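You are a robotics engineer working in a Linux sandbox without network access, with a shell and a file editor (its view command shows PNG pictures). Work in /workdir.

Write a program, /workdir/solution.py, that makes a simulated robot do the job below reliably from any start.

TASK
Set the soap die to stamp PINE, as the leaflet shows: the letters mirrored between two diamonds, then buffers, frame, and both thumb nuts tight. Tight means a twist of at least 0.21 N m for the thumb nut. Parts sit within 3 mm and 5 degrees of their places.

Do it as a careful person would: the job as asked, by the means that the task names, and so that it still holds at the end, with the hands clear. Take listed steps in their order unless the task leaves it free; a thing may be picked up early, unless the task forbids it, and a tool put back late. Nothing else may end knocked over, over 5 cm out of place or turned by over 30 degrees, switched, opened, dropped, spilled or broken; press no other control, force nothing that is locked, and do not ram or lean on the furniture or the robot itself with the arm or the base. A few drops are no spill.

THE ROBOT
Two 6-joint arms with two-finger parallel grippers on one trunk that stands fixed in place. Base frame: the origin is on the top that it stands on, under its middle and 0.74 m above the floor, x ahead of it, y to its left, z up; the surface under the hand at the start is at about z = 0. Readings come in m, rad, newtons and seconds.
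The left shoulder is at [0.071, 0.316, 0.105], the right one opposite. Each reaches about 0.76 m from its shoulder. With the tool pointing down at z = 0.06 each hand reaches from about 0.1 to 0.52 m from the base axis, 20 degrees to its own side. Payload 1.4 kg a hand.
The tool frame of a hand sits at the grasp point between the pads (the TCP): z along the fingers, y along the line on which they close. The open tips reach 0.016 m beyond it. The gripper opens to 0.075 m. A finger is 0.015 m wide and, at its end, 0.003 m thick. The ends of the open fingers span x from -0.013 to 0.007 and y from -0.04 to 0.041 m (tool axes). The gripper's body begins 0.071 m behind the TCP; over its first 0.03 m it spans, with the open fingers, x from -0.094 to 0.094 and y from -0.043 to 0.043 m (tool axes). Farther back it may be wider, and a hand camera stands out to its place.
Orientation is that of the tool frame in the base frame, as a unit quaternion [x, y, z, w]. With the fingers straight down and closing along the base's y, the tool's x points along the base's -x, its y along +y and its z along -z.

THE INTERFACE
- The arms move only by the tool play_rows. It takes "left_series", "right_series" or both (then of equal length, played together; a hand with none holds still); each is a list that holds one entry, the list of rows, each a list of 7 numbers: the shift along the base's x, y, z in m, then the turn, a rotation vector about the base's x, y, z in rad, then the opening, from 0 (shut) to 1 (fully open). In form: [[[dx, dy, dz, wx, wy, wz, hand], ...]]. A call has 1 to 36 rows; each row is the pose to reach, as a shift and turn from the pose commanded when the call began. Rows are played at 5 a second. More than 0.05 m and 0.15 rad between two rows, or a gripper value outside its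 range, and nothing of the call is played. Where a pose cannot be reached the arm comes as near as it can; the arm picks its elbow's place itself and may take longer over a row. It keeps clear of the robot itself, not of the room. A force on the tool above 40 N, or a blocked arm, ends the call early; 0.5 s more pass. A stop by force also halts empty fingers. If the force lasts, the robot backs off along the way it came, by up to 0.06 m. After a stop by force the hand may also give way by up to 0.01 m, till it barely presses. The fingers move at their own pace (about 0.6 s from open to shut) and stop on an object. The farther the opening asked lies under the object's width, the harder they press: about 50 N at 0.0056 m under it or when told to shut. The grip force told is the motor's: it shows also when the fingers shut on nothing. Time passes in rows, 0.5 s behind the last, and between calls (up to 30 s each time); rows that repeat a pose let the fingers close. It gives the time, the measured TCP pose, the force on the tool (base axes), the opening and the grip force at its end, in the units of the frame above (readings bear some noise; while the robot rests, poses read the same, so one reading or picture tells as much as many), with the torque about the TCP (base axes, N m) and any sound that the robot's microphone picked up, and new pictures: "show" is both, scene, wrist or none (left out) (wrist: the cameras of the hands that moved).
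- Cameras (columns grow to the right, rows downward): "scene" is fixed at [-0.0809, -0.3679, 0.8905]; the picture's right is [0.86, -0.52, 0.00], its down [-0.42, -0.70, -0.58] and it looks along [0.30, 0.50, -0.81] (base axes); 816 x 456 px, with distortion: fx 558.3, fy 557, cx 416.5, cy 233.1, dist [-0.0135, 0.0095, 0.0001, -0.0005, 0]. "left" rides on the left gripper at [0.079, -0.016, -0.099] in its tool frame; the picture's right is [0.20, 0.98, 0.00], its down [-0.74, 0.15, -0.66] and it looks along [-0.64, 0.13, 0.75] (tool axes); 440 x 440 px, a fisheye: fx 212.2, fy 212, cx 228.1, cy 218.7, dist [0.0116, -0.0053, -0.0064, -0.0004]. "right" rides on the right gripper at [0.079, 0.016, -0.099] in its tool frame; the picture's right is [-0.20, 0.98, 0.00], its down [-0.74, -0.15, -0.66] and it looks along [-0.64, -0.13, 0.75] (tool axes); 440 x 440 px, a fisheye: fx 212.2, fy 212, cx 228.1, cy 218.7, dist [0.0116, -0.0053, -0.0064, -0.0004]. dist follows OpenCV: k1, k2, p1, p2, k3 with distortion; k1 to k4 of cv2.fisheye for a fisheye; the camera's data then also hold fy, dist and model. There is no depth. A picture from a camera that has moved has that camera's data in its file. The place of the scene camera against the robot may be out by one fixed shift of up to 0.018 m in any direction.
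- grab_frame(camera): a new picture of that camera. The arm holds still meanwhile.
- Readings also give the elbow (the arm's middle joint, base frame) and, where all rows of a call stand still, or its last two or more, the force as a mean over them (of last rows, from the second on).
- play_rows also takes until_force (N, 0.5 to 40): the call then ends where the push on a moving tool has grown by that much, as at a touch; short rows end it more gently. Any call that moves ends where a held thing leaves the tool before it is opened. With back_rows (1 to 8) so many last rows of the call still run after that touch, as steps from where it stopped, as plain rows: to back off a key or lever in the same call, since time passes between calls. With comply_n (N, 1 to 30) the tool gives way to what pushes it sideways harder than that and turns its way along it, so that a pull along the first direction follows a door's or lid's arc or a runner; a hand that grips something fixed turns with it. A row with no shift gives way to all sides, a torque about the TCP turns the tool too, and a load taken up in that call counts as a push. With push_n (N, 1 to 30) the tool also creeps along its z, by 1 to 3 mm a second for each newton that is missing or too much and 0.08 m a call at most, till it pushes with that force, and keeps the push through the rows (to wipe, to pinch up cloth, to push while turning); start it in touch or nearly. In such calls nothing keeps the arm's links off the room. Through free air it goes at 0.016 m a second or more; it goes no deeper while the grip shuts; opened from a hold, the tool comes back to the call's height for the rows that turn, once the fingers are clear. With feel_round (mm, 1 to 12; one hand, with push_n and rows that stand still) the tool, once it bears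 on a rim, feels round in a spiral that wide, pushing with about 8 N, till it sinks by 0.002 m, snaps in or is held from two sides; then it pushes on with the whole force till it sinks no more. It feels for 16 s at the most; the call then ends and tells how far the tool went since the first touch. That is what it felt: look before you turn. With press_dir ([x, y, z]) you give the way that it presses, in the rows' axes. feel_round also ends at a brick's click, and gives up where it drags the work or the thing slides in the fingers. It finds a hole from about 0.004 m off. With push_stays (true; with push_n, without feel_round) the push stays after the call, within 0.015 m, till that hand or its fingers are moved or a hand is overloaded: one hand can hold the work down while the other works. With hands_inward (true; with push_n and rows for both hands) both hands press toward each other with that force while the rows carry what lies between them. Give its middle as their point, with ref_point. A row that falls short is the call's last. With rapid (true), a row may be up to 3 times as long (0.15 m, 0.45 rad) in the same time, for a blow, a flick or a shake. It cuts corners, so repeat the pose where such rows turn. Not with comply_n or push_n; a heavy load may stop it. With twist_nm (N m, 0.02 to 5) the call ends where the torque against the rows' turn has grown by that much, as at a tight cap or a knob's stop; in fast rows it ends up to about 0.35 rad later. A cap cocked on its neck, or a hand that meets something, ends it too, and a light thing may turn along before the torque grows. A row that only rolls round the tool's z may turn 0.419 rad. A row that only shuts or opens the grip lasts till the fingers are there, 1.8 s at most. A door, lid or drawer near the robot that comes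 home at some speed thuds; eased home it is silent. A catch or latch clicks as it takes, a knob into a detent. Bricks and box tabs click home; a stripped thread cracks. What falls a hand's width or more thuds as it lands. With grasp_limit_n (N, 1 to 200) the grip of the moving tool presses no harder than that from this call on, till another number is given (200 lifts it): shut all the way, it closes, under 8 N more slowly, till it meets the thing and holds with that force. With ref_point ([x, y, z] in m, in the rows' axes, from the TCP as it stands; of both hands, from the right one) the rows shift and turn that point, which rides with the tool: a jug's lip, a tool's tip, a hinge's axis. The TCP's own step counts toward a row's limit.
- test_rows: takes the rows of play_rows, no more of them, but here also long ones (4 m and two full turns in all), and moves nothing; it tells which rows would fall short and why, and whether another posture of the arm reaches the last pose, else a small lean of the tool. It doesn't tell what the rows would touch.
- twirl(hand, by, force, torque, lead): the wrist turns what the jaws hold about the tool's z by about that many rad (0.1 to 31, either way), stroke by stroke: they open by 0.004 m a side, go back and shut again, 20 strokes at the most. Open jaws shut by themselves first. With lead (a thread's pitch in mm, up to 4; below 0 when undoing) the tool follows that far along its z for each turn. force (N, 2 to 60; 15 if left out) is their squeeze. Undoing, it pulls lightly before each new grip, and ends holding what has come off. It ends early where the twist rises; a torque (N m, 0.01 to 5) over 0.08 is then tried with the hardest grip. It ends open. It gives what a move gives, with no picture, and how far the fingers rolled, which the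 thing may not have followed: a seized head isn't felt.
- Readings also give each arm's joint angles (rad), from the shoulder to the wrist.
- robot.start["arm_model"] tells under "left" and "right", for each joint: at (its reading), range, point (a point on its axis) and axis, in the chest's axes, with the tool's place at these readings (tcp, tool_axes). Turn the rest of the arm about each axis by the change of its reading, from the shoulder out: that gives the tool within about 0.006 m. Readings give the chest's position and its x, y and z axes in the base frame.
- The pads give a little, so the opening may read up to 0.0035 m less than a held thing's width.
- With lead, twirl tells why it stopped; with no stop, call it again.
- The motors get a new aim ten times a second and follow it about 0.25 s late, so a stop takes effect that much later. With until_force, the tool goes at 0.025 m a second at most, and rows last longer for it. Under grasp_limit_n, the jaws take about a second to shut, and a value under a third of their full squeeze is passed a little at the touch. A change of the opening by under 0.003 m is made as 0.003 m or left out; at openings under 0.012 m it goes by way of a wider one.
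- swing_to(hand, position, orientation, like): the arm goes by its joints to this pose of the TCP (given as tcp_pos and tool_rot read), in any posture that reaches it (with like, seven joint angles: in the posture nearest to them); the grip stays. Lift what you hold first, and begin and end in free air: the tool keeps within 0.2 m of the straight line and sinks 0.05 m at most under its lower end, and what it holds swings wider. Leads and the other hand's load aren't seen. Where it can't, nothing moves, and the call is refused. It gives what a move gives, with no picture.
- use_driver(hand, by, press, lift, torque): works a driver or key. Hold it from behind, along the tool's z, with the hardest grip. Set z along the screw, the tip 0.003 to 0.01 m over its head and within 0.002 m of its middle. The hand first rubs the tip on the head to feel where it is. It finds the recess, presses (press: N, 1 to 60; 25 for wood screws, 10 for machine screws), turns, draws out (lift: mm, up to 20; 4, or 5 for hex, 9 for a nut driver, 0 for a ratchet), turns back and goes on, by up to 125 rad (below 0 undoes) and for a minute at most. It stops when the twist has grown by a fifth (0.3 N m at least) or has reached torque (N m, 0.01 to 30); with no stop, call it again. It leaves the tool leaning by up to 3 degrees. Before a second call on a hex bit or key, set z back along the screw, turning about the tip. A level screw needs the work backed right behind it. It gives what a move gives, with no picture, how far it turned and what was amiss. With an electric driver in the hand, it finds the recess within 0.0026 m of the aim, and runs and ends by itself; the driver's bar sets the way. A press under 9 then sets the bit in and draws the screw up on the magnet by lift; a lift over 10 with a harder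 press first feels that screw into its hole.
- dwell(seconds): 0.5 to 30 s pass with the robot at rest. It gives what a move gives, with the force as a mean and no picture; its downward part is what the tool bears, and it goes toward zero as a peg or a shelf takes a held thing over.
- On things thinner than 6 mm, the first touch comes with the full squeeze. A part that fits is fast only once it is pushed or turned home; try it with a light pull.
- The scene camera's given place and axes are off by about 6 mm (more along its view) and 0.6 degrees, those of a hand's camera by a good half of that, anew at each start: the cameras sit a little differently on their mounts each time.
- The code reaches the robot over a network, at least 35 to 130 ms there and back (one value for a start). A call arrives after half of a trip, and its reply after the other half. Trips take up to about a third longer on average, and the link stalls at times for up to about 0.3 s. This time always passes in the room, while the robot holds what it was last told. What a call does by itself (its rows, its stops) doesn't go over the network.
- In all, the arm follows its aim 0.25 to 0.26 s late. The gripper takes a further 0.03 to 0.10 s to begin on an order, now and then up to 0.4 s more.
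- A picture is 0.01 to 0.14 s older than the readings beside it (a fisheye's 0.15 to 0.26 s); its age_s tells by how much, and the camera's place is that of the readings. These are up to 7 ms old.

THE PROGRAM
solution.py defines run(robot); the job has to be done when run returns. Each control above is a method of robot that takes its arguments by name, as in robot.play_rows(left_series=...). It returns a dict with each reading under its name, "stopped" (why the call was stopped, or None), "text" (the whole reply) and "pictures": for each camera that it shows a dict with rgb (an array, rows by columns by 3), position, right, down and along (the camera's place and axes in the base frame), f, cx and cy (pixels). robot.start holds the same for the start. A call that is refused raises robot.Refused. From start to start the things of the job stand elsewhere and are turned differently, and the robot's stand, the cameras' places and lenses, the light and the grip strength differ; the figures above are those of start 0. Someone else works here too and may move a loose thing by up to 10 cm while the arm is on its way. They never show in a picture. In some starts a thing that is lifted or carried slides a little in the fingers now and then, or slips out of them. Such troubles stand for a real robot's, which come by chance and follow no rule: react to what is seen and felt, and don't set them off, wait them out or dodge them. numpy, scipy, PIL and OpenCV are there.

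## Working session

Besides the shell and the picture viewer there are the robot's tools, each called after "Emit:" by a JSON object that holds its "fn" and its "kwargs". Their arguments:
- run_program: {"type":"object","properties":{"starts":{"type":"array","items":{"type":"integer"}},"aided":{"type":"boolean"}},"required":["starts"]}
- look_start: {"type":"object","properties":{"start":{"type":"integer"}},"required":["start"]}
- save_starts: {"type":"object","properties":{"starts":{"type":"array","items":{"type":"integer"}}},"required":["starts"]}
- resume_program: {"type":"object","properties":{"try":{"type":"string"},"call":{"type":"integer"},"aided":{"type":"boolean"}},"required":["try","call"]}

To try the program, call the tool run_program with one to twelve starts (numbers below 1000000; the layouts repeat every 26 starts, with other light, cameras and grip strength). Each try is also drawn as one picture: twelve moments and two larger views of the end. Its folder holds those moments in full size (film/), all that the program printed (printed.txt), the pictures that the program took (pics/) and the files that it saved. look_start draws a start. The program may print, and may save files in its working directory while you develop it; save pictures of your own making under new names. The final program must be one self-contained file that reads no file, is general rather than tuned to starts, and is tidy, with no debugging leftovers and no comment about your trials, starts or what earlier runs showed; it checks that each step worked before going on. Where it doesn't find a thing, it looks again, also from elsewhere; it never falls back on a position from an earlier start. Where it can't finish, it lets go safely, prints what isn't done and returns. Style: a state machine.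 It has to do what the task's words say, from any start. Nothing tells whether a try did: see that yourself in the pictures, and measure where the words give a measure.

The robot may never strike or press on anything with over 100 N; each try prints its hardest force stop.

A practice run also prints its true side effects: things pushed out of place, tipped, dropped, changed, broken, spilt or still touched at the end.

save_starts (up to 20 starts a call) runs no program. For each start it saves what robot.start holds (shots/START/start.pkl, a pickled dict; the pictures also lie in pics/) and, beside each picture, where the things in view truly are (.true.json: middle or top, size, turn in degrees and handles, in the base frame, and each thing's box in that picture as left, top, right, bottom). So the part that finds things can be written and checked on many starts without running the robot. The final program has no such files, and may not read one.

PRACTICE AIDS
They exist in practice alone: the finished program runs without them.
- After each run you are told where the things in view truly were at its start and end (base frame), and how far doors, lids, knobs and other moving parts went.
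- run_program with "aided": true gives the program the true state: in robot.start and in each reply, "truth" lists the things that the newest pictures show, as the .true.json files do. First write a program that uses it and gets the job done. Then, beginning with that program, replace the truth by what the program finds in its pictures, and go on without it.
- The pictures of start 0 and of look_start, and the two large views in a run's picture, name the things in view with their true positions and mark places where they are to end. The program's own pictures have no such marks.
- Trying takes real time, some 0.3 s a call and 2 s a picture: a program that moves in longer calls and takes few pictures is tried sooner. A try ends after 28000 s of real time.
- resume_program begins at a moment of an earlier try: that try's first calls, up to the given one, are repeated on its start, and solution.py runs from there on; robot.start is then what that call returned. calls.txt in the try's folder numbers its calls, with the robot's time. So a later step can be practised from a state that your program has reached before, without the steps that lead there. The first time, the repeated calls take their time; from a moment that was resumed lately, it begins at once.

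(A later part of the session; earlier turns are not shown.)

```bash
cd /workdir && cat src/50_calibration.py src/60_finding.py; cat exp/common.py exp/dev.py rp.py tmp/tr.py
```

```text
# ---------------------------------------------------------------- learning the arms' errors

MODEL_NOISE = spread(0.45, 0.2)


def table_white(views):
    """The colour that the table has in this camera."""
    pixels = np.vstack([view.raw[view.clear > 0][::7] for view in views]).astype(float)
    pixels = pixels[(pixels[:, 1] > 0.8 * pixels[:, 0]) & (pixels[:, 2] > 0.5 * pixels[:, 0]) & (pixels[:, 1] > 90)]
    return np.median(pixels[pixels[:, 1] > np.percentile(pixels[:, 1], 30)], 0)


def find_finger_tips(views):
    """The pixels of both open finger tips, which stay dark while the background changes."""
    brightest = np.max([view.raw[..., 1] for view in views], 0).astype(np.float32)
    view, tips = views[0], []
    for tip in FINGER_TIPS:
        end, root = view.project_local(apply(inv(view.arm.given_mount), [tip, tip * [1, 1.1, 0] - 0.004 * Z]))
        left, top = int(end[0]) - 22, int(end[1]) - 18
        patch = cv2.resize(brightest[top:top + 48, left:left + 44], None, fx=8, fy=8, interpolation=cv2.INTER_CUBIC)
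        dark = (patch < np.percentile(patch, [5, 55]).mean()).astype(np.uint8)
        _, labels, stats, _ = cv2.connectedComponentsWithStats(dark)
        rows, columns = np.nonzero(labels == 1 + np.argmax(stats[1:, cv2.CC_STAT_AREA]))
        pixels = (np.c_[columns, rows] + 0.5) / 8 - 0.5 + (left, top)
        advance = pixels @ unit(end - root)
        tips.append(pixels[advance > advance.max() - 2].mean(0))
    return np.array(tips)


class Calibration:
    """Fits both arms' errors, and the places of large things at rest, to all pictures of those things."""

    def __init__(self, arms):
        self.arms = arms
        self.sightings = {arm: [] for arm in arms}
        self.tips = {}
        self.covariance = np.diag(np.tile(ERROR_SPREAD, len(arms)) ** 2)

    def add(self, view, body, found):
        carry = lever(found.T[:3, 3] - view.tool[:3, 3])
        noise = np.linalg.inv(found.information + np.linalg.inv(LOOSE) / 4) + carry @ MODEL_NOISE @ carry.T
        self.sightings[view.arm].append((view, body, inv(view.camera) @ found.T, np.linalg.inv(np.linalg.cholesky(noise))))

    def arm_misses(self, arm, errors, places):
        """The weighted misses of one arm's sightings, and those of its finger tips."""
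        views, bodies, seen, weights = zip(*self.sightings[arm])
        q, play, load = (np.array([getattr(view, name) for view in views]) for name in ('q', 'play', 'load'))
        cameras = arm.tool_at(q, play, errors, load) @ arm.mount(errors)
        steps = step_to(cameras @ np.array(seen), np.array([places[body] for body in bodies]))
        return (np.array(weights) @ steps[..., None])[..., 0]

    def solve(self, rounds=3):
        bodies = list(dict.fromkeys(sighting[1] for arm in self.arms for sighting in self.sightings[arm]))
        size = len(ERROR_MEAN)
        spreads = np.r_[np.tile(ERROR_SPREAD, len(self.arms)), np.ones(3 * len(bodies))]
        for _ in range(rounds):
            H = np.diag(spreads ** -2.0)
            pull = np.r_[np.concatenate([ERROR_MEAN - arm.errors for arm in self.arms]), np.zeros(3 * len(bodies))]
            pull /= spreads ** 2
            for k, arm in enumerate(self.arms):
                columns = np.r_[k * size:(k + 1) * size, len(self.arms) * size:len(spreads)]
                for misses in (self._sighting_misses, self._tip_misses):
                    miss = misses(arm, bodies, np.zeros(len(columns)))
                    if not miss.size:
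                        continue
                    J = np.stack([(misses(arm, bodies, step) - miss).ravel() / 1e-6
                                  for step in 1e-6 * np.eye(len(columns))], 1)
                    weight = np.repeat(1 / (1 + (miss ** 2).mean(1) / 6), miss.shape[1])
                    H[np.ix_(columns, columns)] += J.T @ (J * weight[:, None])
                    pull[columns] -= J.T @ (weight * miss.ravel())
            self.covariance = np.linalg.inv(H)
            change = self.covariance @ pull
            for k, arm in enumerate(self.arms):
                arm.errors = arm.errors + change[k * size:(k + 1) * size]
            for body, (dx, dy, turn) in zip(bodies, change[len(self.arms) * size:].reshape(-1, 3)):
                body.T = moved(body.T, (dx, dy, 0, 0, 0, turn))

    def _sighting_misses(self, arm, bodies, step):
        if not self.sightings[arm]:
            return np.zeros(0)
        size = len(ERROR_MEAN)
        places = {body: moved(body.T, (dx, dy, 0, 0, 0, turn)) if dx or dy or turn else body.T
                  for body, (dx, dy, turn) in zip(bodies, step[size:].reshape(-1, 3))}
        return self.arm_misses(arm, arm.errors + step[:size], places)

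    def _tip_misses(self, arm, bodies, step):
        if arm not in self.tips:
            return np.zeros(0)
        view, pixels = self.tips[arm]
        mount = arm.mount(arm.errors + step[:len(ERROR_MEAN)])
        return (view.project_local(apply(inv(mount), FINGER_TIPS)) - pixels).reshape(1, -1) / 0.5


# ---------------------------------------------------------------- finding things

def patches(view, mask, z, least):
    """The patches of a pixel mask, laid on the level z: middle, heading, length, width and points of each."""
    count, labels, stats, _ = cv2.connectedComponentsWithStats((mask & (view.clear > 0)).astype(np.uint8))
    for label in np.nonzero(stats[:, cv2.CC_STAT_AREA] >= least)[0]:
        if label == 0:
            continue
        points = view.ground(np.argwhere(labels == label)[:, ::-1], z)
        if np.linalg.norm(points - view.eye, axis=1).max() > 0.75:
            continue
        middle, sides, turn = cv2.minAreaRect(points[:, :2].astype(np.float32))
        turn = turn * DEG + (np.pi / 2 if sides[1] > sides[0] else 0)
        yield flat(*middle, z, turn), max(sides), min(sides), points


def best_fit(fits):
    return max(fits, key=lambda found: found.support * min(found.count, 150), default=None)


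def find_die(view):
    """The die, from its red stripe."""
    red, green, blue = np.moveaxis(view.colour, -1, 0)
    stripe = (red > 1.6 * green) & (red > 90) & (green < 1.5 * blue + 8)
    return best_fit(fit(DIE, T @ flat(yaw=turn) @ flat(y=-STRIPE_Y, z=-DIE_TOP), [view], LOOSE, reaches=(8, 5, 3, 2, 2))
                    for T, length, width, _ in patches(view, stripe, DIE_HEIGHT, 60)
                    if 0.135 < length < 0.19 and width < 0.016 for turn in (0, np.pi))


def find_frame(view):
    red, green, blue = np.moveaxis(view.colour, -1, 0)
    paint = (blue > 1.4 * red + 8) & (blue > 1.15 * green)
    return best_fit(fit(FRAME, shifted(T, -FRAME.half * Z), [view], LOOSE, reaches=(8, 5, 3, 2, 2))
                    for T, length, width, _ in patches(view, paint, 0.019, 250)
                    if 0.205 < length < 0.28 and 0.04 < width < 0.085)


def wood_mask(view):
    red, green, blue = np.moveaxis(view.colour, -1, 0)
    return cv2.morphologyEx((blue < 0.52 * red).astype(np.uint8), cv2.MORPH_CLOSE, np.ones((7, 7), np.uint8)) > 0


def find_tray(view):
    return best_fit(fit(TRAY, shifted(T, -TRAY.half * Z) @ flat(yaw=turn), [view], LOOSE, reaches=(10, 6, 3, 2, 2))
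                    for T, length, width, _ in patches(view, wood_mask(view), 0.012, 2000)
                    if 0.205 < length < 0.26 and 0.187 < width < 0.235 for turn in (0, np.pi / 2))


def find_board(view):
    return best_fit(fit(BOARD, shifted(T, -BOARD.half * Z), [view], spread((15, 15, 1), (0.5, 0.5, 6)),
                        reaches=(12, 8, 5, 3, 2))
                    for T, length, width, _ in patches(view, wood_mask(view), 0.008, 600)
                    if 0.205 < length < 0.275 and 0.038 < width < 0.085)


def glyph_templates(turns=36, reach=18):
    """Each glyph on its plate at each turn, one sample a millimetre, and where the plate lies."""
    x, y = np.meshgrid(np.arange(-reach, reach + 1), np.arange(-reach, reach + 1))
    templates, plates = [], []
    for turn in np.arange(turns) * 2 * np.pi / turns:
        R = rot(Z * turn)[:2, :2]
        plates.append((np.abs(np.dstack([x, y]) @ R) < (10, 14)).all(-1).ravel())
        for outlines in GLYPHS.values():
            fine = np.zeros((4 * len(x),) * 2, np.float32)
            cv2.fillPoly(fine, [np.round((np.array(c) @ R.T + reach) * 4 + 1.5).astype(np.int32) for c in outlines], 1)
            drawn = cv2.GaussianBlur(cv2.resize(fine, x.shape, interpolation=cv2.INTER_AREA), (0, 0), 1.0).ravel()
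            templates.append(unit((drawn - drawn[plates[-1]].mean()) * plates[-1]))
    return np.array(templates, np.float32), np.array(plates, np.float32)


GLYPH_TEMPLATES, GLYPH_PLATES = glyph_templates()


def level_grid(middle, half, z, step=MM):
    along = np.arange(-half, half + step / 2, step)
    x, y = np.meshgrid(middle[0] + along, middle[1] + along)
    return np.dstack([x, y, np.full_like(x, z)])


def read_glyph(view, middle, z):
    """The glyph that matches best near a place on the level z: how well, its block's shape and pose."""
    patch = view.sample(view.colour, view.project(level_grid(middle, 0.025, z)))[..., 1]
    windows = np.lib.stride_tricks.sliding_window_view(patch, (37, 37)).reshape(-1, 37 * 37)
    variance = (windows ** 2) @ GLYPH_PLATES.T - (windows @ GLYPH_PLATES.T) ** 2 / GLYPH_PLATES.sum(1)
    match = windows @ GLYPH_TEMPLATES.T / np.sqrt(np.repeat(variance, len(GLYPHS), 1) + 2e4)
    row, column, turn, glyph = np.unravel_index(np.argmax(match), (15, 15, len(GLYPH_PLATES), len(GLYPHS)))
    T = flat(middle[0] + (column - 7) * MM, middle[1] + (row - 7) * MM, z - BLOCK_HALF[2],
             turn * 2 * np.pi / len(GLYPH_PLATES))
    return match.max(), list(BLOCKS.values())[glyph], T


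def glyph_places(view, middle, half, z):
    """Places on the level z where the picture has yellow amid black."""
    grid = level_grid(middle, half, z, 2 * MM)
    pixels = view.project(grid)
    red, green, blue = np.moveaxis(view.sample(view.colour, pixels), -1, 0)
    clear = view.sample(view.clear, pixels, cv2.INTER_NEAREST) > 0
    black = cv2.blur((clear & (red < 85) & (green > 0.7 * red - 8)).astype(np.float32), (13, 13))
    yellow = cv2.blur((clear & (green > 95) & (green > 0.76 * red)).astype(np.float32), (9, 9))
    score = cv2.GaussianBlur(np.minimum(black, 0.3) * np.minimum(yellow, 0.5), (0, 0), 2.5)
    return grid[(score > 0.02) & (score == cv2.dilate(score, np.ones((9, 9))))]


def rubber_mask(view):
    red, green, blue = np.moveaxis(view.colour, -1, 0)
    return (red > 2.9 * green) & (red > 50)


def brass_mask(view):
    smooth = cv2.GaussianBlur(view.colour, (0, 0), 0.8)
    red, green, blue = np.moveaxis(smooth, -1, 0)
    return (smooth @ CONTRASTS[BRASS] > 4 + 0.1 * red) & (red > 0.98 * green) & (red > 50)


def surfaces(shape):
    """The heights on which a loose part may stand: the table's and that of its own stand."""
    return np.array([0, {BUFFER: 0.008, NUT: 0.008, FRAME: 0.014}.get(shape, TRAY_FLOOR)])


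def face_up(shape, T):
    """A buffer is the same either way up."""
    return T @ np.diag([1, -1, -1, 1]) if shape is BUFFER and T[2, 2] < 0 else T


def fit_level(shape, T, height, views, blockers=()):
    return fit(shape, upright(T, height), views, spread((5, 5, 0.4), (0.4, 0.4, 6)), blockers, (5, 3, 2, 2))


def set_down(shape, found, views, blockers):
    """The fit of a part that stands level on a surface, where the pictures bear that out."""
    heights = surfaces(shape) + shape.half[2]
    height = heights[np.argmin(np.abs(heights - found.T[2, 3]))]
    if lean(found.T) < 12 * DEG and abs(height - found.T[2, 3]) < 4 * MM:
        level = fit_level(shape, found.T, height, views, blockers)
        if level.support > found.support - 0.06:
            return level
    return found


def fit_round(shape, place, views, blockers=()):
    """A round part near a place, whichever way it lies: upright, leaning or on its side."""
    ways = [(0, 0)] + [(40, k * 45) for k in range(8)] + [(90, k * 30) for k in range(6 if shape is BUFFER else 12)]
    fits = []
    for tip, turn in ways:
        guess = pose(rot(Z * turn * DEG) @ rot(Y * tip * DEG), place)
        fits.append(fit(shape, guess, views, spread((7, 7, 4), 15), blockers, (7, 4, 2, 2)))
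        if fits[0].support > 0.72 and lean(fits[0].T) < 8 * DEG:
            break
    best = max(fits, key=lambda found: found.support)
    best.T = face_up(shape, best.T)
    return set_down(shape, best, views, blockers)


def fit_leaning(shape, T, views, blockers=()):
    """A block or the frame near a pose, level or leaning a little."""
    tip = (8 if shape is FRAME else 22) * DEG
    guesses = [T] + [moved(T, (0, 0, 0, *(tip * way), 0)) for way in circle(1, corners=8)]
    fits = [fit(shape, guess, views, spread(7, 10), blockers, (8, 5, 3, 2, 2)) for guess in guesses]
    return set_down(shape, max(fits, key=lambda found: found.support), views, blockers)


def on_paper(view, place):
    """Whether a place is ringed by white, as the drawings on the leaflet are."""
    ring = place + np.c_[circle(0.035), np.zeros(24)]
    red, _, blue = view.sample(view.colour, view.project(ring)).T
    return np.mean((blue > 0.87 * red) & (red > 130)) > 0.3


def colour_mask(view, shape):
    return (rubber_mask if shape is BUFFER else brass_mask)(view).astype(np.uint8)


def has_colour(view, shape, T):
    """Whether a round part's face, where it is turned to the camera, has the part's colour."""
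    facing = unit(view.eye - T[:3, 3]) @ T[:3, 2]
    ring = apply(T, np.c_[circle(0.7 * shape.half[0]), np.full(24, np.sign(facing) * shape.half[2])])
    shown = view.sample(colour_mask(view, shape), view.project(ring), cv2.INTER_NEAREST)[view.sees(ring)]
    return abs(facing) < 0.25 or (len(shown) > 8 and shown.mean() > 0.7)


def round_places(view, shape):
    """Where the picture has patches of a round part's colour and size."""
    mask = cv2.morphologyEx(colour_mask(view, shape), cv2.MORPH_OPEN, np.ones((2, 2), np.uint8)) > 0
    return [shifted(T, -0.006 * Z)[:3, 3] for T, length, width, _ in patches(view, mask, 0.018, 30)
            if 1.1 < length / shape.half[0] < 3.8 and width > 0.009 and not on_paper(view, T[:3, 3])]


def find_blocks(view, middle, half):
    """The type blocks that stand upright in a square round a place."""
    blocks = []
    for place in glyph_places(view, middle, half, 0.032):
        match, shape, T = read_glyph(view, place, 0.032)
        if match > 0.78:
            found = fit(shape, T, [view], spread((5, 5, 6), (3, 3, 6)), reaches=(4, 3, 2, 2))
            if found.good(0.47, 60):
                blocks.append(Body(shape, found.T, sure=False))
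    return blocks


def shows_table(view, points):
    """Which of these points have the colour of bare table."""
    red, green, blue = np.moveaxis(view.sample(view.colour, view.project(points)), -1, 0)
    return ((red > 70) & (np.abs(green / (red + 1) - 0.93) < 0.07) & (np.abs(blue / (red + 1) - 0.7) < 0.17)
            & (np.linalg.norm(points - view.eye, axis=-1) < 0.5))
import pickle, traceback, builtins, time
np.set_printoptions(linewidth=220, suppress=True, precision=1)
_LOG=[]
def log(*a): _LOG.append(' '.join(str(x) for x in a))
def S(step): return (np.asarray(step)*[1e3,1e3,1e3,1/DEG,1/DEG,1/DEG]).round(1)
class Rec:
    """wraps the robot, logs every call"""
    def __init__(s, robot):
        s.robot=robot; s.Refused=robot.Refused; s.start=robot.start; s.log=[('start',{},s.pack(robot.start),None)]; s.rig=None; s.tag=None; s.truth=None; s.pics=0
    def pack(s,r):
        r={k:v for k,v in r.items() if k!='text'}; r['pictures']={k:{**p,'rgb':cv2.imencode('.png',p['rgb'])[1]} for k,p in (r.get('pictures') or {}).items() if k!='scene'}; return r
    def __getattr__(s,name):
        def f(**k):
            r=getattr(s.robot,name)(**k); s.truth=r.get('truth') or s.truth; s.pics+=name=='grab_frame'
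            s.log.append((name,{a:b for a,b in k.items() if 'series' not in a},s.pack(r),{'tag':s.tag,**({a.side:a.command.copy() for a in s.rig.arms} if s.rig else {})})); return r
        return f
    def save(s): pickle.dump(s.log,open('log.pkl','wb')); open('log.txt','w').write('\n'.join(_LOG)+'\n')
def truth_of(rec,key,near=None):
    T=[t for t in rec.truth or [] if key in t['name']]
    if near is not None and T: T=[min(T,key=lambda t:np.linalg.norm(np.array(t['centre'])-near))]
    return [((np.array(t['centre'])*1e3).astype(int).tolist(),t['yaw'],t['tilt']) for t in T]
def key_of(shape): return {'frame':'die frame','buffer':'buffer','thumb nut':'nut','diamond':'diamond'}.get(shape.name,'letter '+shape.name.lower())
RESUME=None; SNAP=('choose',)
SHAPES={s.name:s for s in [DIE,TRAY,BOARD,PEG,STUD,FRAME,BUFFER,NUT,*BLOCKS.values()]}
class Pk(pickle.Pickler):
    def persistent_id(s,o):
        if isinstance(o,Shape): return ('shape',o.name)
        if isinstance(o,Rec): return ('rec',0)
        if isinstance(o,type) and globals().get(o.__name__) is o and o.__module__==Rec.__module__: return ('class',o.__name__)
def thaw(path,rec,scope):
    class U(pickle.Unpickler):
        def persistent_load(s,k): return SHAPES[k[1]] if k[0]=='shape' else rec if k[0]=='rec' else scope[k[1]]
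    return U(open(path,'rb')).load()
def freeze(job,name,n):
    for v in job.scene.views: v.forget_pixels()
    Pk(open(f'state_{n}.pkl','wb')).dump((job,name,n))
def drive(cls,robot):
    rec=Rec(robot); t0=time.time(); rec.base=0
    if RESUME: job,name,rec.base=thaw(RESUME,rec,globals()); state=getattr(job,name)
    else: job=cls(rec); state=job.survey
    rec.rig=job.rig; job.rec=rec; rec.log[0][1]['base']=rec.base
    try:
        while state:
            rec.tag=state.__name__; nxt=job.advance(state) if hasattr(job,'advance') else state(); job.after(state.__name__,nxt and nxt.__name__); state=nxt
            if state and state.__name__ in SNAP: freeze(job,state.__name__,rec.n)
    except Exception:
        log(traceback.format_exc()[-900:]); builtins.print('CRASH')
    finally:
        log('real %.0f s, cpu %.0f s'%(time.time()-t0,time.process_time()),'pics',rec.pics); rec.save()
Rec.n=property(lambda s:len(s.log)-1+s.base)
def F(f): return f"{f.support:.2f}/{f.count}"
def V(v): return str((np.asarray(v)*1e3).round().astype(int).tolist()).replace(' ','')
def S(step): return ' '.join('%.1f'%x for x in np.asarray(step)*[1e3,1e3,1e3,1/DEG,1/DEG,1/DEG])
def print(*a): log('  !!',*a); builtins.print(*a)
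def rel_truth(s,c):
    t=truth_of(s.rec,key_of(c.shape),c.body.place)
    return 'tz %.0f tilt %s'%(t[0][0][2]-c.body.place[2]*1e3,t[0][2]) if t else ''
class Dev(Job):
    def after(s,name,nxt=None):
        m=s.move; x=''
        if nxt in('recover','report') and name not in('finish',): name+=' FAILED'; x=(F(s.last)+' off '+S(s.off)) if hasattr(s,'off') else ''
        if name in('choose','locate','carry','run_down','insert','press_home','accept','survey','learn_arms'): return
        if name=='feel_height': x='%.1f'%(s.felt*1e3)+' drift '+S(s.drift)
        if name=='examine': x=f"{V(s.last.T[:3,3])} lean {lean(s.last.T)/DEG:.0f} {F(s.last)} {truth_of(s.rec,key_of(s.step.shape),s.last.T[:3,3])}"
        if name=='search': x=[V(b.place) for b in s.candidates()]
        if name=='plan': x=f"{m.arm.side} {'final' if m.final else 'RELAY'} cost {m.cost:.1f} lean {np.arctan2(-m.hold[0,2],-m.hold[2,2])/DEG:.0f} x {m.hold[0,3]*1e3:.0f} {V(m.start[:3,3])}->{V(m.goal[:3,3])} j6 {m.arm.solve(m.start@m.hold)[0][5]/DEG:.0f} {m.arm.solve(m.goal@m.hold)[0][5]/DEG:.0f}"
        if name=='reach': x=f"{S(step_to(s.part.T@m.hold,m.arm.tool))} {F(s.last)} moved {S(step_to(m.start,s.part.T))}"
        if name=='grasp': x=f"held {S(step_to(inv(m.hold),s.carried.T))} {F(s.last)} open {m.arm.opening} F {s.rig.reply[m.arm.side+'_grasp_force']}"
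        if name=='aim': x=f"miss {S(step_to(s.target,m.arm.tool))}"
        if name=='lay_down': x=f"taken {s.taken:.2f} {truth_of(s.rec,key_of(s.step.shape),s.clue[:3,3])}"
        if name in('check','check_nut'): x=f"{F(s.last)} off {S(s.off)} {truth_of(s.rec,key_of(s.step.shape),s.step.seat(s.scene.die.T)[:3,3])}"
        if name=='reach_nut': x=f"{s.turner.arm.side} {s.turner.first/DEG:.0f}..{s.turner.last/DEG:.0f} r {s.turner.arm.radius(s.step.body.place):.3f}"
        if name=='tighten': x=f"turns {s.turns:.1f} idle {s.idle:.2f} {np.round(s.twists,2).tolist()}"
        if name=='take_stock': x=' '.join(b.shape.name[:3]+V(b.place) for b in [s.scene.die]+s.scene.loose)
        log(s.rec.n,'%.0fs'%s.rig.reply['time_s'],s.step.name[:9],name,x)
    def note_dab(s,off): log('   dab',S(off),'rim',round(s.step.rim*1e3),'Fz',s.rig.reply[s.move.arm.side+'_ft_force'][2])
    def sight_carried(s):
        v=Job.sight_carried(s); c=s.carried; a,b=c.fits; ref=inv(s.move.hold)
        log('     held',s.rec.n,S(step_to(ref,c.T)),F(a),'| slid',S(step_to(ref,inv(v.tool)@b.T)),F(b),'px %.1f'%c.shift,'ADOPTED' if c.shift>2 else '',rel_truth(s,c))
        return v
class Exp(Dev): pass
def run(robot): drive(Exp,robot)
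"""Run(name): replay of a dev run. .view(call), .truth(call,key,near), .job(call); draw(view,bodies)"""
import pickle,glob,re,cv2,numpy as np,lib
from lib import *
np.set_printoptions(linewidth=200,suppress=True,precision=1)
SH={s.name:s for s in [DIE,TRAY,BOARD,PEG,STUD,FRAME,BUFFER,NUT,*BLOCKS.values()]}
def S(step): return ' '.join('%.1f'%x for x in np.asarray(step)*[1e3,1e3,1e3,1/DEG,1/DEG,1/DEG])
def F(f): return f"{f.support:.2f}/{f.count}"
class U(pickle.Unpickler):
    def persistent_load(s,k): return SH[k[1]] if k[0]=='shape' else None if k[0]=='rec' else getattr(lib,k[1],lib.Job)
class Run:
    def __init__(s,name):
        s.dir=glob.glob('/workdir/runs/'+name)[0]; s.L=pickle.load(open(s.dir+'/log.pkl','rb')); s.base=s.L[0][1].get('base',0)
        s.snaps=sorted(int(re.findall(r'state_(\d+)',f)[0]) for f in glob.glob(s.dir+'/state_*.pkl')); s.j=s.job(0); s.arms={a.side:a for a in s.j.rig.arms}
    def job(s,call):
        n=max([k for k in s.snaps if k<=call] or s.snaps[:1]); return U(open(f'{s.dir}/state_{n}.pkl','rb')).load()[0]
    def pics(s,tags=None): return [i+s.base for i,e in enumerate(s.L) if e[0]=='grab_frame' and (not tags or e[3]['tag'] in tags)]
    def tag(s,call): return s.L[call-s.base][3]['tag']
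    def view(s,call):
        i=call-s.base
        while s.L[i][0]!='grab_frame': i-=1
        e=s.L[i]; side=e[1]['camera']; arm=s.arms[side]; k=i
        while side+'_joint angles' not in s.L[k][2]: k-=1
        arm.read(s.L[k][2]); arm.command=e[3][side]; p=dict(e[2]['pictures'][side]); p['rgb']=cv2.imdecode(p['rgb'],1)
        v=View(arm,p); v.call=i+s.base; v.T=e[2].get('truth') or []; return v
def truth(v,key,near):
    T=[t for t in v.T if key in t['name']]
    return min(T,key=lambda t:np.linalg.norm(np.array(t['centre'])-near)) if T else None
def key_of(shape): return {'frame':'die frame','buffer':'buffer','thumb nut':'nut','diamond':'diamond'}.get(shape.name,'letter '+shape.name.lower())
def draw(v,bodies=(),at=None,half=45,k=6,text='',blockers=(),gain=1):
    c=np.round(v.project(at if at is not None else bodies[0].place)).astype(int); im=cv2.copyMakeBorder(v.raw[...,::-1],half,half,half,half,0)
    c=c.clip(0,439); im=cv2.resize(np.clip(im[c[1]:c[1]+2*half,c[0]:c[0]+2*half]*float(gain),0,255).astype(np.uint8),None,fx=k,fy=k,interpolation=cv2.INTER_CUBIC)
    for b,col in zip(bodies,[(0,255,0),(255,0,255),(255,255,0)]*9):
        m=match_edges(v,b.shape.edges,b.T,2,blockers)
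        if m is not None:
            for p in (v.project(apply(b.T,m[0]))-c+half+.5)*k: cv2.circle(im,(int(p[0]),int(p[1])),1,col,-1)
    cv2.putText(im,f'{v.call} {text}',(4,14),0,.5,(255,255,255),1); return im
def show(ims,cols):
    ims=list(ims)+[0*ims[0]]*(-len(ims)%cols); cv2.imwrite('/workdir/tmp/s.png',np.vstack([np.hstack(ims[i:i+cols]) for i in range(0,len(ims),cols)]))
def upgraded(name):
    """Run whose calibration is solved anew with the present error model"""
    r=Run(name)
    for a in r.j.rig.arms:
        if len(a.errors)!=len(ERROR_MEAN): a.home,a.home_load=a.chain(HOME)[0][:3,3],a.load(HOME); a.errors=ERROR_MEAN.copy()
    r.j.scene.calibrate(8); return r
import sys
from rp import *
r=Run(sys.argv[1]); a,b=int(sys.argv[2]),int(sys.argv[3]); side=sys.argv[4]; key=sys.argv[5]
arm=r.arms[side]; ref=None
for c in range(a,b+1):
    e=r.L[c-r.base]; rep=e[2]
    if side+'_joint angles' in rep: arm.read(rep)
    nxt=r.L[c+1-r.base][3] if c+1-r.base<len(r.L) else e[3]
    arm.command=nxt[side]
    T=arm.tool; ref=T if ref is None else ref
    ts=[t for t in rep.get('truth') or [] if key in t['name']]
    t=min(ts,key=lambda t:np.linalg.norm(np.array(t['centre'])-T[:3,3])) if ts else None
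    print(c,e[3]['tag'][:7],e[0][:5],'tool',(T[:3,3]*1e3).round(1),'cmd-act',S(step_to(arm.chain(arm.q)[0],arm.chain(arm.command)[0]))[:16],'op',rep.get(side+'_opening'),'F',rep.get(side+'_ft_force'),(np.array(t['centre'])*1e3).round().astype(int) if t else '',t and t['tilt'],t and t['yaw'])
```

```bash
cd /workdir && ls runs | tail -14; grep -vE "reach |grasp " runs/023_start0/log.txt | sed -n '/left thum/,$p' | cut -c1-190 | head -90
```

```text
021_start8
022_start23
023_start0
023_start1
023_start13
023_start14
023_start18
023_start19
023_start2
023_start23
023_start4
023_start5
023_start7
023_start8
407 654s left thum examine [363,451,11] lean 34 0.50/21 [([196, -138, 16], -122.0, 0)]
411 662s left thum examine [281,482,13] lean 43 0.80/9 [([196, -138, 16], -122.0, 0)]
416 673s left thum examine [198,-142,16] lean 0 0.78/182 [([196, -138, 16], -122.0, 0)]
419 678s left thum plan left final cost 0.2 lean -0 x 0 [198,-142,16]->[320,245,45] j6 50 -50
     held 429 -0.0 0.1 -1.9 0.0 0.1 -0.0 0.48/52 | slid 0.6 0.1 -2.5 0.0 1.4 -0.0 0.48/52 px 0.3  tz -0 tilt 5
     held 431 0.1 0.2 -1.8 0.0 0.3 -0.0 0.56/53 | slid 1.0 0.1 -2.7 0.0 2.5 -0.0 0.61/53 px 0.5  tz -0 tilt 1
     held 433 0.1 0.1 -1.9 0.1 0.2 0.0 0.59/53 | slid 1.3 -0.0 -3.2 0.0 2.0 0.0 0.62/52 px 0.4  tz -1 tilt 1
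433 701s left thum aim miss -1.4 1.0 17.3 -0.0 -0.1 0.1
   dab 5.2 2.9 14.5 -0.1 -0.4 -0.1 rim 14 Fz 6.0
     held 439 -0.6 0.4 -1.0 0.0 0.3 -0.0 0.61/53 | slid 0.4 0.2 -2.1 0.0 1.8 -0.0 0.65/53 px 0.2  tz 0 tilt 1
439 710s left thum feel_height 1.0 drift -0.0 -0.1 0.0 -0.0 -0.0 -0.1
   dab 0.1 -0.2 7.3 -0.2 -0.2 0.4 rim 14 Fz -0.9
463 736s left thum start_thread 
464 736s left thum check 0.68/90 off 0.2 -0.2 5.7 -0.2 -0.2 -0.2 [([320, 250, 52], -13.0, 0)]
469 750s right thu examine [168,-187,15] lean 0 0.73/182 [([166, -184, 16], -122.0, 0)]
471 750s right thu plan right final cost 0.2 lean -0 x 0 [168,-187,15]->[321,45,45] j6 19 -48
     held 482 0.2 -0.2 -0.2 -0.0 -0.1 -0.0 0.45/55 | slid 1.2 0.3 -0.7 0.1 -19.7 0.0 0.51/58 px 0.4  tz -1 tilt 0
     held 484 0.3 -0.1 -0.2 -0.1 -0.1 0.0 0.56/55 | slid -1.3 0.2 1.3 0.1 -26.9 0.0 0.63/56 px 0.3  tz 0 tilt 1
     held 486 0.1 -0.1 -0.3 0.0 -0.5 0.0 0.66/54 | slid 0.5 -0.0 -0.9 0.0 -2.2 0.0 0.68/55 px 0.2  tz -0 tilt 0
486 771s right thu aim miss -1.4 -0.9 19.7 0.1 0.2 -0.1
   dab -4.1 -2.2 14.5 0.6 -0.3 -0.3 rim 14 Fz 4.7
     held 492 -0.4 -0.2 0.7 0.0 -0.6 0.0 0.57/56 | slid -0.1 -0.2 0.3 0.0 -0.9 0.0 0.58/56 px 0.2  tz 1 tilt 1
492 780s right thu feel_height 1.0 drift 1.2 -0.4 0.0 0.0 -0.0 -0.2
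   dab -2.9 1.7 13.4 0.6 -0.3 0.6 rim 14 Fz 2.9
   dab -1.0 1.0 13.3 0.5 -0.3 0.1 rim 14 Fz 2.2
     held 503 -0.5 -0.1 0.6 0.0 -0.7 -0.0 0.56/55 | slid -0.2 -0.1 -0.1 0.1 -2.4 0.0 0.56/55 px 0.2  tz 1 tilt 1
   dab -1.3 -0.3 13.1 0.6 -0.3 0.1 rim 14 Fz 2.4
   dab 0.1 1.2 13.5 0.6 -0.4 0.2 rim 14 Fz 3.9
     held 514 -0.5 -0.1 0.7 0.1 -0.6 0.0 0.52/55 | slid 0.4 -0.0 -2.0 0.1 -8.7 0.0 0.53/55 px 0.2  tz 1 tilt 1
   dab 0.3 -1.1 13.1 0.6 -0.4 0.1 rim 14 Fz 2.4
   dab 0.6 -0.2 13.4 0.5 -0.3 0.0 rim 14 Fz 3.3
     held 525 -0.5 -0.2 0.7 0.0 -0.6 0.0 0.56/55 | slid -1.1 -0.1 0.8 0.1 -25.7 0.0 0.61/57 px 0.1  tz 1 tilt 1
   dab 0.7 0.5 13.3 0.5 -0.2 -0.1 rim 14 Fz 2.8
   dab 0.0 -2.1 13.0 0.6 -0.4 -0.1 rim 14 Fz 0.1
     held 536 -0.6 -0.2 0.6 0.0 -0.8 0.0 0.54/55 | slid -0.2 -0.2 -0.2 0.0 -3.0 0.0 0.57/55 px 0.2  tz 1 tilt 1
   dab 1.9 0.4 13.5 0.6 -0.4 -0.1 rim 14 Fz 4.6
   dab -0.3 -2.0 13.2 0.4 -0.2 -0.2 rim 14 Fz 1.4
     held 547 -0.5 -0.3 0.6 0.0 -0.8 0.0 0.53/55 | slid -0.3 -0.2 -0.2 0.0 -3.4 0.0 0.56/55 px 0.1  tz 1 tilt 1
   dab -0.1 0.4 13.1 0.5 -0.4 0.0 rim 14 Fz 4.8
   dab -1.1 -0.7 12.9 0.5 -0.4 -0.1 rim 14 Fz 2.6
     held 556 -0.6 -0.1 0.6 0.0 -0.8 0.0 0.54/55 | slid -1.5 0.1 3.5 0.1 -19.2 0.0 0.55/60 px 0.2  tz 1 tilt 2
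  !! right thumb nut: the part does not go in
556 879s right thu insert FAILED 0.74/90 off 0.3 0.4 0.0 -0.1 -0.1 0.2
558 881s right thu recover 
     held 559 0.1 -0.0 0.0 0.0 -0.1 -0.0 0.54/55 | slid 0.3 -0.1 -0.7 -0.0 -4.0 -0.0 0.57/55 px 0.2  tz 1 tilt 3
     held 561 0.5 -0.0 -0.0 -0.0 -0.1 0.0 0.48/56 | slid 1.9 0.1 -2.6 0.0 -2.2 -0.0 0.62/54 px 0.9  tz 1 tilt 1
565 896s right thu lay_down taken 0.00 [([294, -238, 8], -129.0, 0)]
567 896s right thu plan right final cost 0.1 lean -0 x 0 [297,-239,8]->[321,45,45] j6 0 -48
     held 577 -0.6 -0.0 -1.0 0.0 -0.5 -0.0 0.57/55 | slid 1.0 0.2 -3.1 0.0 -0.4 0.0 0.67/54 px 0.5  tz -1 tilt 0
     held 579 -1.7 0.2 1.6 0.1 -20.5 0.0 0.49/55 | slid -1.7 0.2 1.6 0.1 -20.5 0.0 0.57/59 px 3.1 ADOPTED tz 2 tilt 1
  !! right thumb nut: the pose is out of reach
579 914s right thu aim FAILED 0.61/90 off 0.3 -0.2 0.1 -0.0 -0.1 -1.0
581 916s right thu recover 
     held 582 -0.0 -0.1 -0.0 0.0 -0.1 0.0 0.53/59 | slid -2.7 -0.0 1.8 -0.0 -9.7 0.0 0.59/53 px 0.1  tz 2 tilt 1
     held 584 0.3 -0.2 -0.0 0.0 -0.3 0.0 0.41/59 | slid -0.5 0.0 -1.1 0.0 -9.0 0.0 0.55/52 px 1.2  tz 2 tilt 16
588 931s right thu lay_down taken 0.00 [([290, -243, 8], -127.0, 0)]
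590 931s right thu plan right final cost 0.1 lean -0 x 0 [299,-239,8]->[321,45,45] j6 0 -48
     held 601 -1.3 -0.1 -0.8 0.1 -0.5 0.0 0.61/56 | slid 0.4 0.1 -3.0 0.1 0.2 0.0 0.71/53 px 0.8  tz -1 tilt 0
     held 603 -1.4 0.0 -0.7 -0.0 -0.3 -0.0 0.52/56 | slid -1.1 0.1 -1.3 -0.0 -1.6 0.0 0.53/55 px 0.3  tz -0 tilt 1
     held 605 -1.6 -0.1 -0.7 0.0 -0.7 0.0 0.62/56 | slid -1.5 0.0 -1.2 -0.0 -3.0 -0.0 0.64/55 px 0.2  tz -1 tilt 0
     held 607 -1.6 -0.1 -0.8 0.0 -0.7 0.0 0.58/55 | slid -1.2 0.0 -1.6 0.0 -3.1 -0.0 0.63/55 px 0.2  tz -0 tilt 1
     held 609 -1.6 -0.1 -0.6 0.0 -0.2 -0.0 0.58/55 | slid -2.3 0.4 1.5 0.1 -20.4 0.0 0.65/59 px 0.2  tz -0 tilt 1
609 956s right thu aim miss -3.5 0.9 14.7 -1.0 0.2 0.2
   dab -7.1 -1.2 14.1 0.5 -0.2 -0.0 rim 14 Fz 0.7
     held 615 -2.0 -0.1 -0.1 0.0 -0.2 -0.0 0.56/55 | slid -1.7 -0.0 -1.1 0.1 -3.4 -0.0 0.59/54 px 0.2  tz 0 tilt 1
615 965s right thu feel_height 0.6 drift -0.9 0.3 0.0 0.0 -0.0 -0.0
   dab -0.6 2.0 13.9 0.7 -0.5 0.3 rim 14 Fz 2.5
   dab -1.7 -0.1 13.6 0.5 -0.3 0.1 rim 14 Fz 3.5
     held 626 -2.0 -0.1 -0.0 0.0 -0.2 0.0 0.56/55 | slid -3.3 -0.1 1.2 0.0 -26.5 0.0 0.58/55 px 0.0  tz 0 tilt 1
   dab -0.2 -0.2 13.6 0.5 -0.2 -0.0 rim 14 Fz 2.8
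   dab 0.4 0.2 13.6 0.3 -0.2 0.0 rim 14 Fz 3.1
     held 637 -3.1 -0.0 0.1 0.1 -26.9 0.0 0.55/55 | slid -3.1 -0.0 0.1 0.1 -26.9 0.0 0.64/55 px 3.3 ADOPTED tz 0 tilt 1
  !! right thumb nut: the pose is out of reach
637 1000s right thu insert FAILED 0.59/90 off -0.0 0.5 0.1 -0.0 -0.1 -0.2
639 1002s right thu recover 
     held 640 0.5 0.1 0.2 0.0 -0.2 0.0 0.62/55 | slid 1.9 -0.0 -0.9 0.1 4.6 0.0 0.58/57 px 0.8  tz 0 tilt 3
     held 642 0.6 0.1 0.2 0.0 -0.4 0.0 0.57/55 | slid -0.1 0.2 -1.4 0.0 -15.1 0.0 0.57/52 px 1.0  tz 1 tilt 16
646 1017s right thu lay_down taken 0.00 [([290, -234, 8], -128.0, 0)]
648 1017s right thu plan right final cost 0.1 lean -0 x 0 [299,-238,8]->[321,45,45] j6 0 -48
     held 659 -2.7 0.0 -0.8 0.0 -26.1 0.0 0.61/55 | slid -2.7 0.0 -0.8 0.0 -26.1 0.0 0.73/57 px 3.5 ADOPTED tz -0 tilt 1
  !! right thumb nut: the pose is out of reach
659 1031s right thu carry FAILED 0.62/90 off 0.6 0.1 0.1 -0.0 -0.0 -0.7
661 1033s right thu recover 
     held 662 -0.0 0.0 -0.0 0.0 -0.3 0.0 0.66/54 | slid -0.5 0.2 0.1 0.0 -4.6 0.0 0.70/52 px 0.1  tz -0 tilt 1
     held 664 -0.0 0.1 0.0 0.0 -0.5 0.0 0.54/54 | slid -0.6 0.1 0.1 0.0 -4.7 0.0 0.56/50 px 0.1  tz -0 tilt 16
668 1044s right thu lay_down taken 0.00 [([292, -235, 8], -125.0, 0)]
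670 1044s right thu plan right final cost 0.1 lean -0 x 0 [300,-239,8]->[321,45,45] j6 0 -48
     held 681 -1.5 0.0 -1.5 0.0 -0.7 -0.0 0.60/55 | slid 0.2 0.2 -3.8 0.1 0.2 -0.0 0.69/53 px 0.5  tz 0 tilt 0
     held 683 -1.7 0.1 -1.4 0.0 -0.3 -0.0 0.49/55 | slid -1.8 0.1 -0.6 0.0 -20.8 0.0 0.56/59 px 0.2  tz -1 tilt 1
     held 685 -1.8 -0.1 -1.5 0.0 -0.6 0.0 0.62/55 | slid -1.0 -0.0 -2.7 0.0 -1.5 0.0 0.64/53 px 0.2  tz -0 tilt 1
```

```bash
cd /workdir && grep -vE "held|dab|reach |grasp " runs/023_start7/log.txt | cut -c1-220 | tail -40
```

```text
225 396s diamond i search ['[356,26,19]']
  !! diamond in pocket 6: there is no way to take the part
225 396s diamond i plan FAILED 0.80/66 off 0.1 -0.4 -0.1 0.4 -0.3 0.1
225 396s diamond i recover 
227 411s diamond i search ['[356,26,19]']
  !! diamond in pocket 6: there is no way to take the part
227 411s diamond i plan FAILED 0.80/66 off 0.1 -0.4 -0.1 0.4 -0.3 0.1
227 411s diamond i recover 
229 426s diamond i search ['[355,27,19]']
  !! diamond in pocket 6: there is no way to take the part
229 426s diamond i plan FAILED 0.80/66 off 0.1 -0.4 -0.1 0.4 -0.3 0.1
229 426s diamond i recover 
231 441s diamond i search ['[355,27,19]']
  !! diamond in pocket 6: there is no way to take the part
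231 441s diamond i plan FAILED 0.80/66 off 0.1 -0.4 -0.1 0.4 -0.3 0.1
231 441s diamond i recover 
233 456s diamond i search ['[355,27,19]']
  !! diamond in pocket 6: there is no way to take the part
233 456s diamond i plan FAILED 0.80/66 off 0.1 -0.4 -0.1 0.4 -0.3 0.1
233 456s diamond i recover 
235 472s diamond i search ['[355,27,19]']
  !! diamond in pocket 6: there is no way to take the part
235 472s diamond i plan FAILED 0.80/66 off 0.1 -0.4 -0.1 0.4 -0.3 0.1
235 472s diamond i recover 
237 487s diamond i search ['[355,26,19]']
  !! diamond in pocket 6: there is no way to take the part
237 487s diamond i plan FAILED 0.80/66 off 0.1 -0.4 -0.1 0.4 -0.3 0.1
237 487s diamond i recover 
239 501s diamond i search ['[355,26,19]']
  !! diamond in pocket 6: there is no way to take the part
239 501s diamond i plan FAILED 0.80/66 off 0.1 -0.4 -0.1 0.4 -0.3 0.1
239 501s diamond i recover 
241 516s diamond i search ['[355,26,19]']
  !! diamond in pocket 6: there is no way to take the part
241 516s diamond i plan FAILED 0.80/66 off 0.1 -0.4 -0.1 0.4 -0.3 0.1
241 516s diamond i recover 
242 533s diamond i finish 
  !! Not done: diamond in pocket 6, left buffer, right buffer, frame, left thumb nut, right thumb nut, tightening the left thumb nut, tightening the right thumb nut.
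242 533s diamond i report 
real 679 s, cpu 160 s pics 78
```

```bash
cd /workdir && ./py tmp/tr.py 023_start0 484 556 right "nut" 2>&1 | grep -v grab_ | cut -c1-170 | awk 'NR%2==1' | head -36; grep -vE "held|dab|reach |grasp " runs/023_start7/log.txt | cut -c1-260 | head -44
```

```text
Traceback (most recent call last):
  File "/workdir/lib.py", line 190, in tool
    return self.stand(e) @ self.chain(q + e[OFFSET] + e[SAG] * load + e[PLAY] * play)[0]
  File "/workdir/lib.py", line 172, in stand
63 105s P in pock tie_arms 
68 122s P in pock take_stock die[315,-248,10] fra[456,-584,17] P[248,-36,19] I[302,-4,19] dia[220,13,19] dia[356,28,19] E[273,45,19] N[191,62,19] H[327,76,19] L[245,93,19] T[298,125,19] buf[224,-506,12] buf[218,-556,14] thu[179,-604,15] thu[178,-666,12] thu[37
71 130s P in pock plan right final cost 1.7 lean -0 x 0 [248,-36,19]->[315,-287,26] j6 -57 83
87 160s P in pock aim miss -1.2 -0.8 10.3 1.0 0.8 0.3
93 170s P in pock feel_height 0.8 drift -1.9 -0.9 0.0 0.0 0.0 0.0
101 182s P in pock check 0.81/106 off -0.1 -0.3 -0.2 -0.1 0.4 0.2 [([320, -289, 26], -91.0, 0)]
103 182s I in pock plan right final cost 1.3 lean -0 x 0 [302,-4,19]->[315,-261,26] j6 -65 -72
117 207s I in pock aim miss -1.9 -0.4 10.3 -0.1 0.8 0.0
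123 216s I in pock feel_height 0.2 drift -1.2 1.0 0.0 0.0 0.0 0.2
131 229s I in pock check 0.86/80 off 0.6 0.3 -0.2 -0.0 -0.0 -0.5 [([320, -263, 26], -90.0, 0)]
133 229s N in pock plan right final cost 1.0 lean -0 x 0 [191,62,19]->[315,-235,26] j6 -49 -67
148 251s N in pock aim miss -1.7 -0.3 10.6 0.1 0.5 0.1
154 260s N in pock feel_height -0.0 drift -1.2 0.1 0.0 -0.0 0.0 0.0
162 273s N in pock check 0.83/106 off 0.7 0.1 -0.2 0.2 0.0 0.2 [([320, -237, 26], -90.0, 0)]
164 273s E in pock plan right final cost 0.9 lean -0 x 0 [273,45,19]->[314,-209,26] j6 -54 -62
177 292s E in pock aim miss -1.7 0.2 10.1 0.5 0.6 -0.0
183 301s E in pock feel_height 0.0 drift -0.5 0.2 0.0 0.0 0.0 -0.1
191 314s E in pock check 0.90/107 off 0.6 0.3 -0.3 0.4 0.0 -0.3 [([320, -211, 26], -90.0, 0)]
  !! diamond in pocket 1: there is no way to take the part
191 314s diamond i plan FAILED 0.90/107 off 0.6 0.3 -0.3 0.4 0.0 -0.3
191 314s diamond i recover 
193 314s diamond i plan right final cost 0.8 lean -0 x 0 [220,13,19]->[314,-183,26] j6 -50 -58
206 348s diamond i aim miss -1.5 -1.4 9.9 0.4 0.7 0.2
212 357s diamond i feel_height -0.1 drift -0.6 0.3 0.0 0.0 0.0 0.0
220 370s diamond i check 0.80/66 off 0.1 -0.4 -0.1 0.4 -0.3 0.1 [([320, -185, 26], -90.0, 0)]
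223 380s diamond i search ['[355,26,19]']
  !! diamond in pocket 6: there is no way to take the part
223 380s diamond i plan FAILED 0.80/66 off 0.1 -0.4 -0.1 0.4 -0.3 0.1
223 380s diamond i recover 
225 396s diamond i search ['[356,26,19]']
  !! diamond in pocket 6: there is no way to take the part
225 396s diamond i plan FAILED 0.80/66 off 0.1 -0.4 -0.1 0.4 -0.3 0.1
225 396s diamond i recover 
227 411s diamond i search ['[356,26,19]']
  !! diamond in pocket 6: there is no way to take the part
227 411s diamond i plan FAILED 0.80/66 off 0.1 -0.4 -0.1 0.4 -0.3 0.1
227 411s diamond i recover 
229 426s diamond i search ['[355,27,19]']
  !! diamond in pocket 6: there is no way to take the part
229 426s diamond i plan FAILED 0.80/66 off 0.1 -0.4 -0.1 0.4 -0.3 0.1
229 426s diamond i recover 
231 441s diamond i search ['[355,27,19]']
  !! diamond in pocket 6: there is no way to take the part
231 441s diamond i plan FAILED 0.80/66 off 0.1 -0.4 -0.1 0.4 -0.3 0.1
```

```bash
cd /workdir && sed -i 's/^r=Run(sys.argv\[1\]); a,b/r=(upgraded if sys.argv[1]<"024" else Run)(sys.argv[1]); a,b/' tmp/tr.py && ./py tmp/tr.py 023_start0 484 556 right "nut" 2>&1 | grep -v grab_ | cut -c1-170 | awk 'NR%2==1' | head -36;  cat tmp/c4.py | head -30
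```

```text
485 aim play_ tool [319.2  50.   78.6] cmd-act 0.6 1.4 -0.5 0.1 op 0.0287 F [-1.3, -2.2, -2.5] [318  49  65] 0 -39.0
488 feel_he play_ tool [312.9  48.6  73.3] cmd-act 0.5 0.5 4.4 0.6  op 0.0287 F [-1.2, -2.5, -2.5] [312  47  60] 1 -39.0
490 feel_he play_ tool [314.8  48.7  72.5] cmd-act -1.2 0.2 -6.9 -0 op 0.0287 F [2.0, 3.5, 4.7] [313  48  59] 1 -39.0
493 insert play_ tool [316.4  49.2  74.9] cmd-act 1.7 0.1 0.5 0.1  op 0.0287 F [-1.9, -3.1, -2.0] [315  48  62] 0 -39.0
495 insert play_ tool [317.3  49.3  72.6] cmd-act 0.9 -0.1 2.7 0.1 op 0.0287 F [-0.6, -0.8, -2.1] [316  48  60] 0 -38.0
497 insert play_ tool [316.9  49.7  76.1] cmd-act -0.1 0.5 -0.3 -0 op 0.0287 F [1.1, 0.9, 0.7] [316  48  62] 1 -39.0
499 insert play_ tool [317.9  47.9  75. ] cmd-act 1.6 0.5 0.5 0.1  op 0.0287 F [-1.3, -2.4, -0.8] [316  46  62] 0 -39.0
501 insert play_ tool [318.7  49.5  72.3] cmd-act 0.7 -1.1 -5.8 -0 op 0.0287 F [0.1, 0.9, 2.2] [317  48  59] 1 -39.0
504 insert play_ tool [317.9  48.8  75.5] cmd-act 2.1 -1.2 -0.2 -0 op 0.0287 F [3.1, 4.2, 0.5] [317  47  62] 0 -39.0
506 insert play_ tool [319.2  47.7  75.4] cmd-act 1.0 -0.3 -0.1 -0 op 0.0287 F [0.5, 0.6, 0.0] [318  46  62] 0 -39.0
508 insert play_ tool [318.3  47.6  75.1] cmd-act 0.2 0.5 0.5 -0.0 op 0.0287 F [1.8, 2.5, 0.8] [318  45  62] 1 -39.0
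510 insert play_ tool [319.4  47.6  74.7] cmd-act 1.7 0.1 0.6 0.2  op 0.0287 F [-2.0, -3.6, -1.8] [318  46  62] 0 -39.0
512 insert play_ tool [320.1  49.3  72.5] cmd-act 0.9 -1.6 -6.0 -0 op 0.0287 F [2.3, 2.4, 3.9] [319  47  59] 1 -38.0
515 insert play_ tool [319.5  46.8  75.2] cmd-act 1.7 0.0 0.3 -0.0 op 0.0287 F [-4.4, -6.7, -3.0] [318  46  62] 0 -38.0
517 insert play_ tool [319.6  46.8  74.7] cmd-act 1.6 0.0 0.7 0.2  op 0.0287 F [-0.1, -0.3, -0.7] [318  45  62] 0 -39.0
519 insert play_ tool [318.7  46.9  73.6] cmd-act 1.0 0.5 2.0 0.1  op 0.0287 F [-0.9, -1.3, -0.1] [318  45  60] 1 -38.0
521 insert play_ tool [321.2  48.9  73.9] cmd-act 0.4 -1.5 1.5 -0. op 0.0287 F [2.0, 2.9, 0.8] [320  47  61] 1 -38.0
523 insert play_ tool [320.4  47.9  72.5] cmd-act 1.1 -0.5 -5.9 -0 op 0.0287 F [1.4, 2.6, 3.3] [319  46  59] 1 -39.0
526 insert play_ tool [320.   47.3  75.8] cmd-act 2.3 0.3 -0.3 -0. op 0.0287 F [-4.3, -6.2, -1.8] [319  46  63] 1 -39.0
528 insert play_ tool [321.   49.3  74.5] cmd-act 1.2 -1.6 0.9 -0. op 0.0287 F [2.8, 2.3, 0.4] [320  47  61] 1 -39.0
530 insert play_ tool [319.8  48.6  74.3] cmd-act 0.6 0.3 1.4 0.2  op 0.0287 F [1.2, 2.1, 0.4] [320  46  61] 1 -39.0
532 insert play_ tool [320.4  46.3  74.5] cmd-act 0.8 -0.6 0.8 0.1 op 0.0287 F [-0.4, -1.0, -1.0] [319  45  61] 1 -39.0
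534 insert play_ tool [320.1  46.   72.2] cmd-act 1.0 -0.3 -5.6 -0 op 0.0287 F [-3.0, -3.2, 0.1] [319  45  59] 2 -39.0
537 insert play_ tool [321.5  47.   75.6] cmd-act 1.5 0.3 -0.2 -0. op 0.0287 F [-1.5, -1.4, -1.1] [320  46  63] 1 -39.0
539 insert play_ tool [321.6  48.6  73. ] cmd-act 1.1 -1.1 2.3 -0. op 0.0287 F [0.5, 1.0, 0.7] [321  47  60] 1 -39.0
541 insert play_ tool [320.9  48.4  73.7] cmd-act 0.4 0.2 2.1 0.0  op 0.0287 F [1.4, 2.5, 0.4] [321  46  60] 1 -39.0
543 insert play_ tool [319.2  45.9  75.2] cmd-act 0.9 0.8 0.2 0.1  op 0.0287 F [-1.0, -1.5, -0.7] [319  44  62] 1 -39.0
545 insert play_ tool [319.2  46.1  72.2] cmd-act 0.9 0.5 -5.7 -0. op 0.0287 F [0.0, -0.4, 1.4] [319  44  59] 1 -39.0
548 insert play_ tool [318.8  46.4  74.9] cmd-act 0.9 1.2 0.4 0.1  op 0.0287 F [-2.6, -3.7, -1.6] [318  45  62] 1 -38.0
550 insert play_ tool [318.7  48.4  74.9] cmd-act 0.6 -0.6 0.4 0.0 op 0.0287 F [-0.4, -1.2, -0.7] [319  46  62] 1 -38.0
552 insert play_ tool [318.9  48.2  74.9] cmd-act 0.3 0.4 0.5 0.2  op 0.0287 F [-2.4, -3.7, -1.7] [319  46  62] 2 -38.0
554 insert play_ tool [318.2  47.6  71.9] cmd-act -0.2 -0.1 -5.4 - op 0.0287 F [-0.1, 0.2, 2.6] [318  45  59] 2 -38.0
import time,sys
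from rp import *
def desc(m): return None if m is None else f"{m.arm.side} {'final' if m.final else 'RELAY'} cost {m.cost:.1f} w {m.width} tilt {np.degrees(np.arccos(-(m.start@m.hold)[2,2])):.0f}/{np.degrees(np.arccos(-(m.goal@m.hold)[2,2])):.0f} {(m.start[:3,3]*1e3).round()}->{(m.goal[:3,3]*1e3).round()} lean {lean(m.goal)/DEG:.0f} rest {'' if m.final else round(lean(m.rest)/DEG)}"
def chain(j,body,seat,label):
    for k in range(4):
        t=time.time(); m=Planner(j.scene,body,seat).move(); print(label,k,'%.1fs'%(time.time()-t),desc(m))
        if m is None or m.final: break
        body=Body(body.shape,m.rest)
if __name__=='__main__':
    r=Run('021_start23'); j=r.job(340); sc=j.scene
    for a in j.rig.arms: a.barred=[]
    sc.loose=[b for b in sc.loose if np.linalg.norm(b.place-(.165,-.329,.012))>.02]
    v=[r.view(c) for c in r.pics(['examine'])[:2]]; f=fit_round(BUFFER,np.array([.165,-.329,.012]),v); print(f.T.round(2)[:3].tolist())
    chain(j,Body(BUFFER,f.T),j.steps[6].seat(sc.die.T),'buf')
    for b in sc.loose:
        if b.shape in (FRAME,NUT): chain(j,b,j.steps[8 if b.shape is FRAME else 9].seat(sc.die.T),b.shape.name)
    for att in (90*X,90*Y,180*X):
      for yaw in (0,90):
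        chain(j,Body(BLOCKS['P'],resting(BLOCKS['P'],flat(.3,-.43,0,yaw*DEG)@turned(att)[0])),j.steps[0].seat(sc.die.T),f'P{att}{yaw}') if not sc.seated.clear() else 0
```

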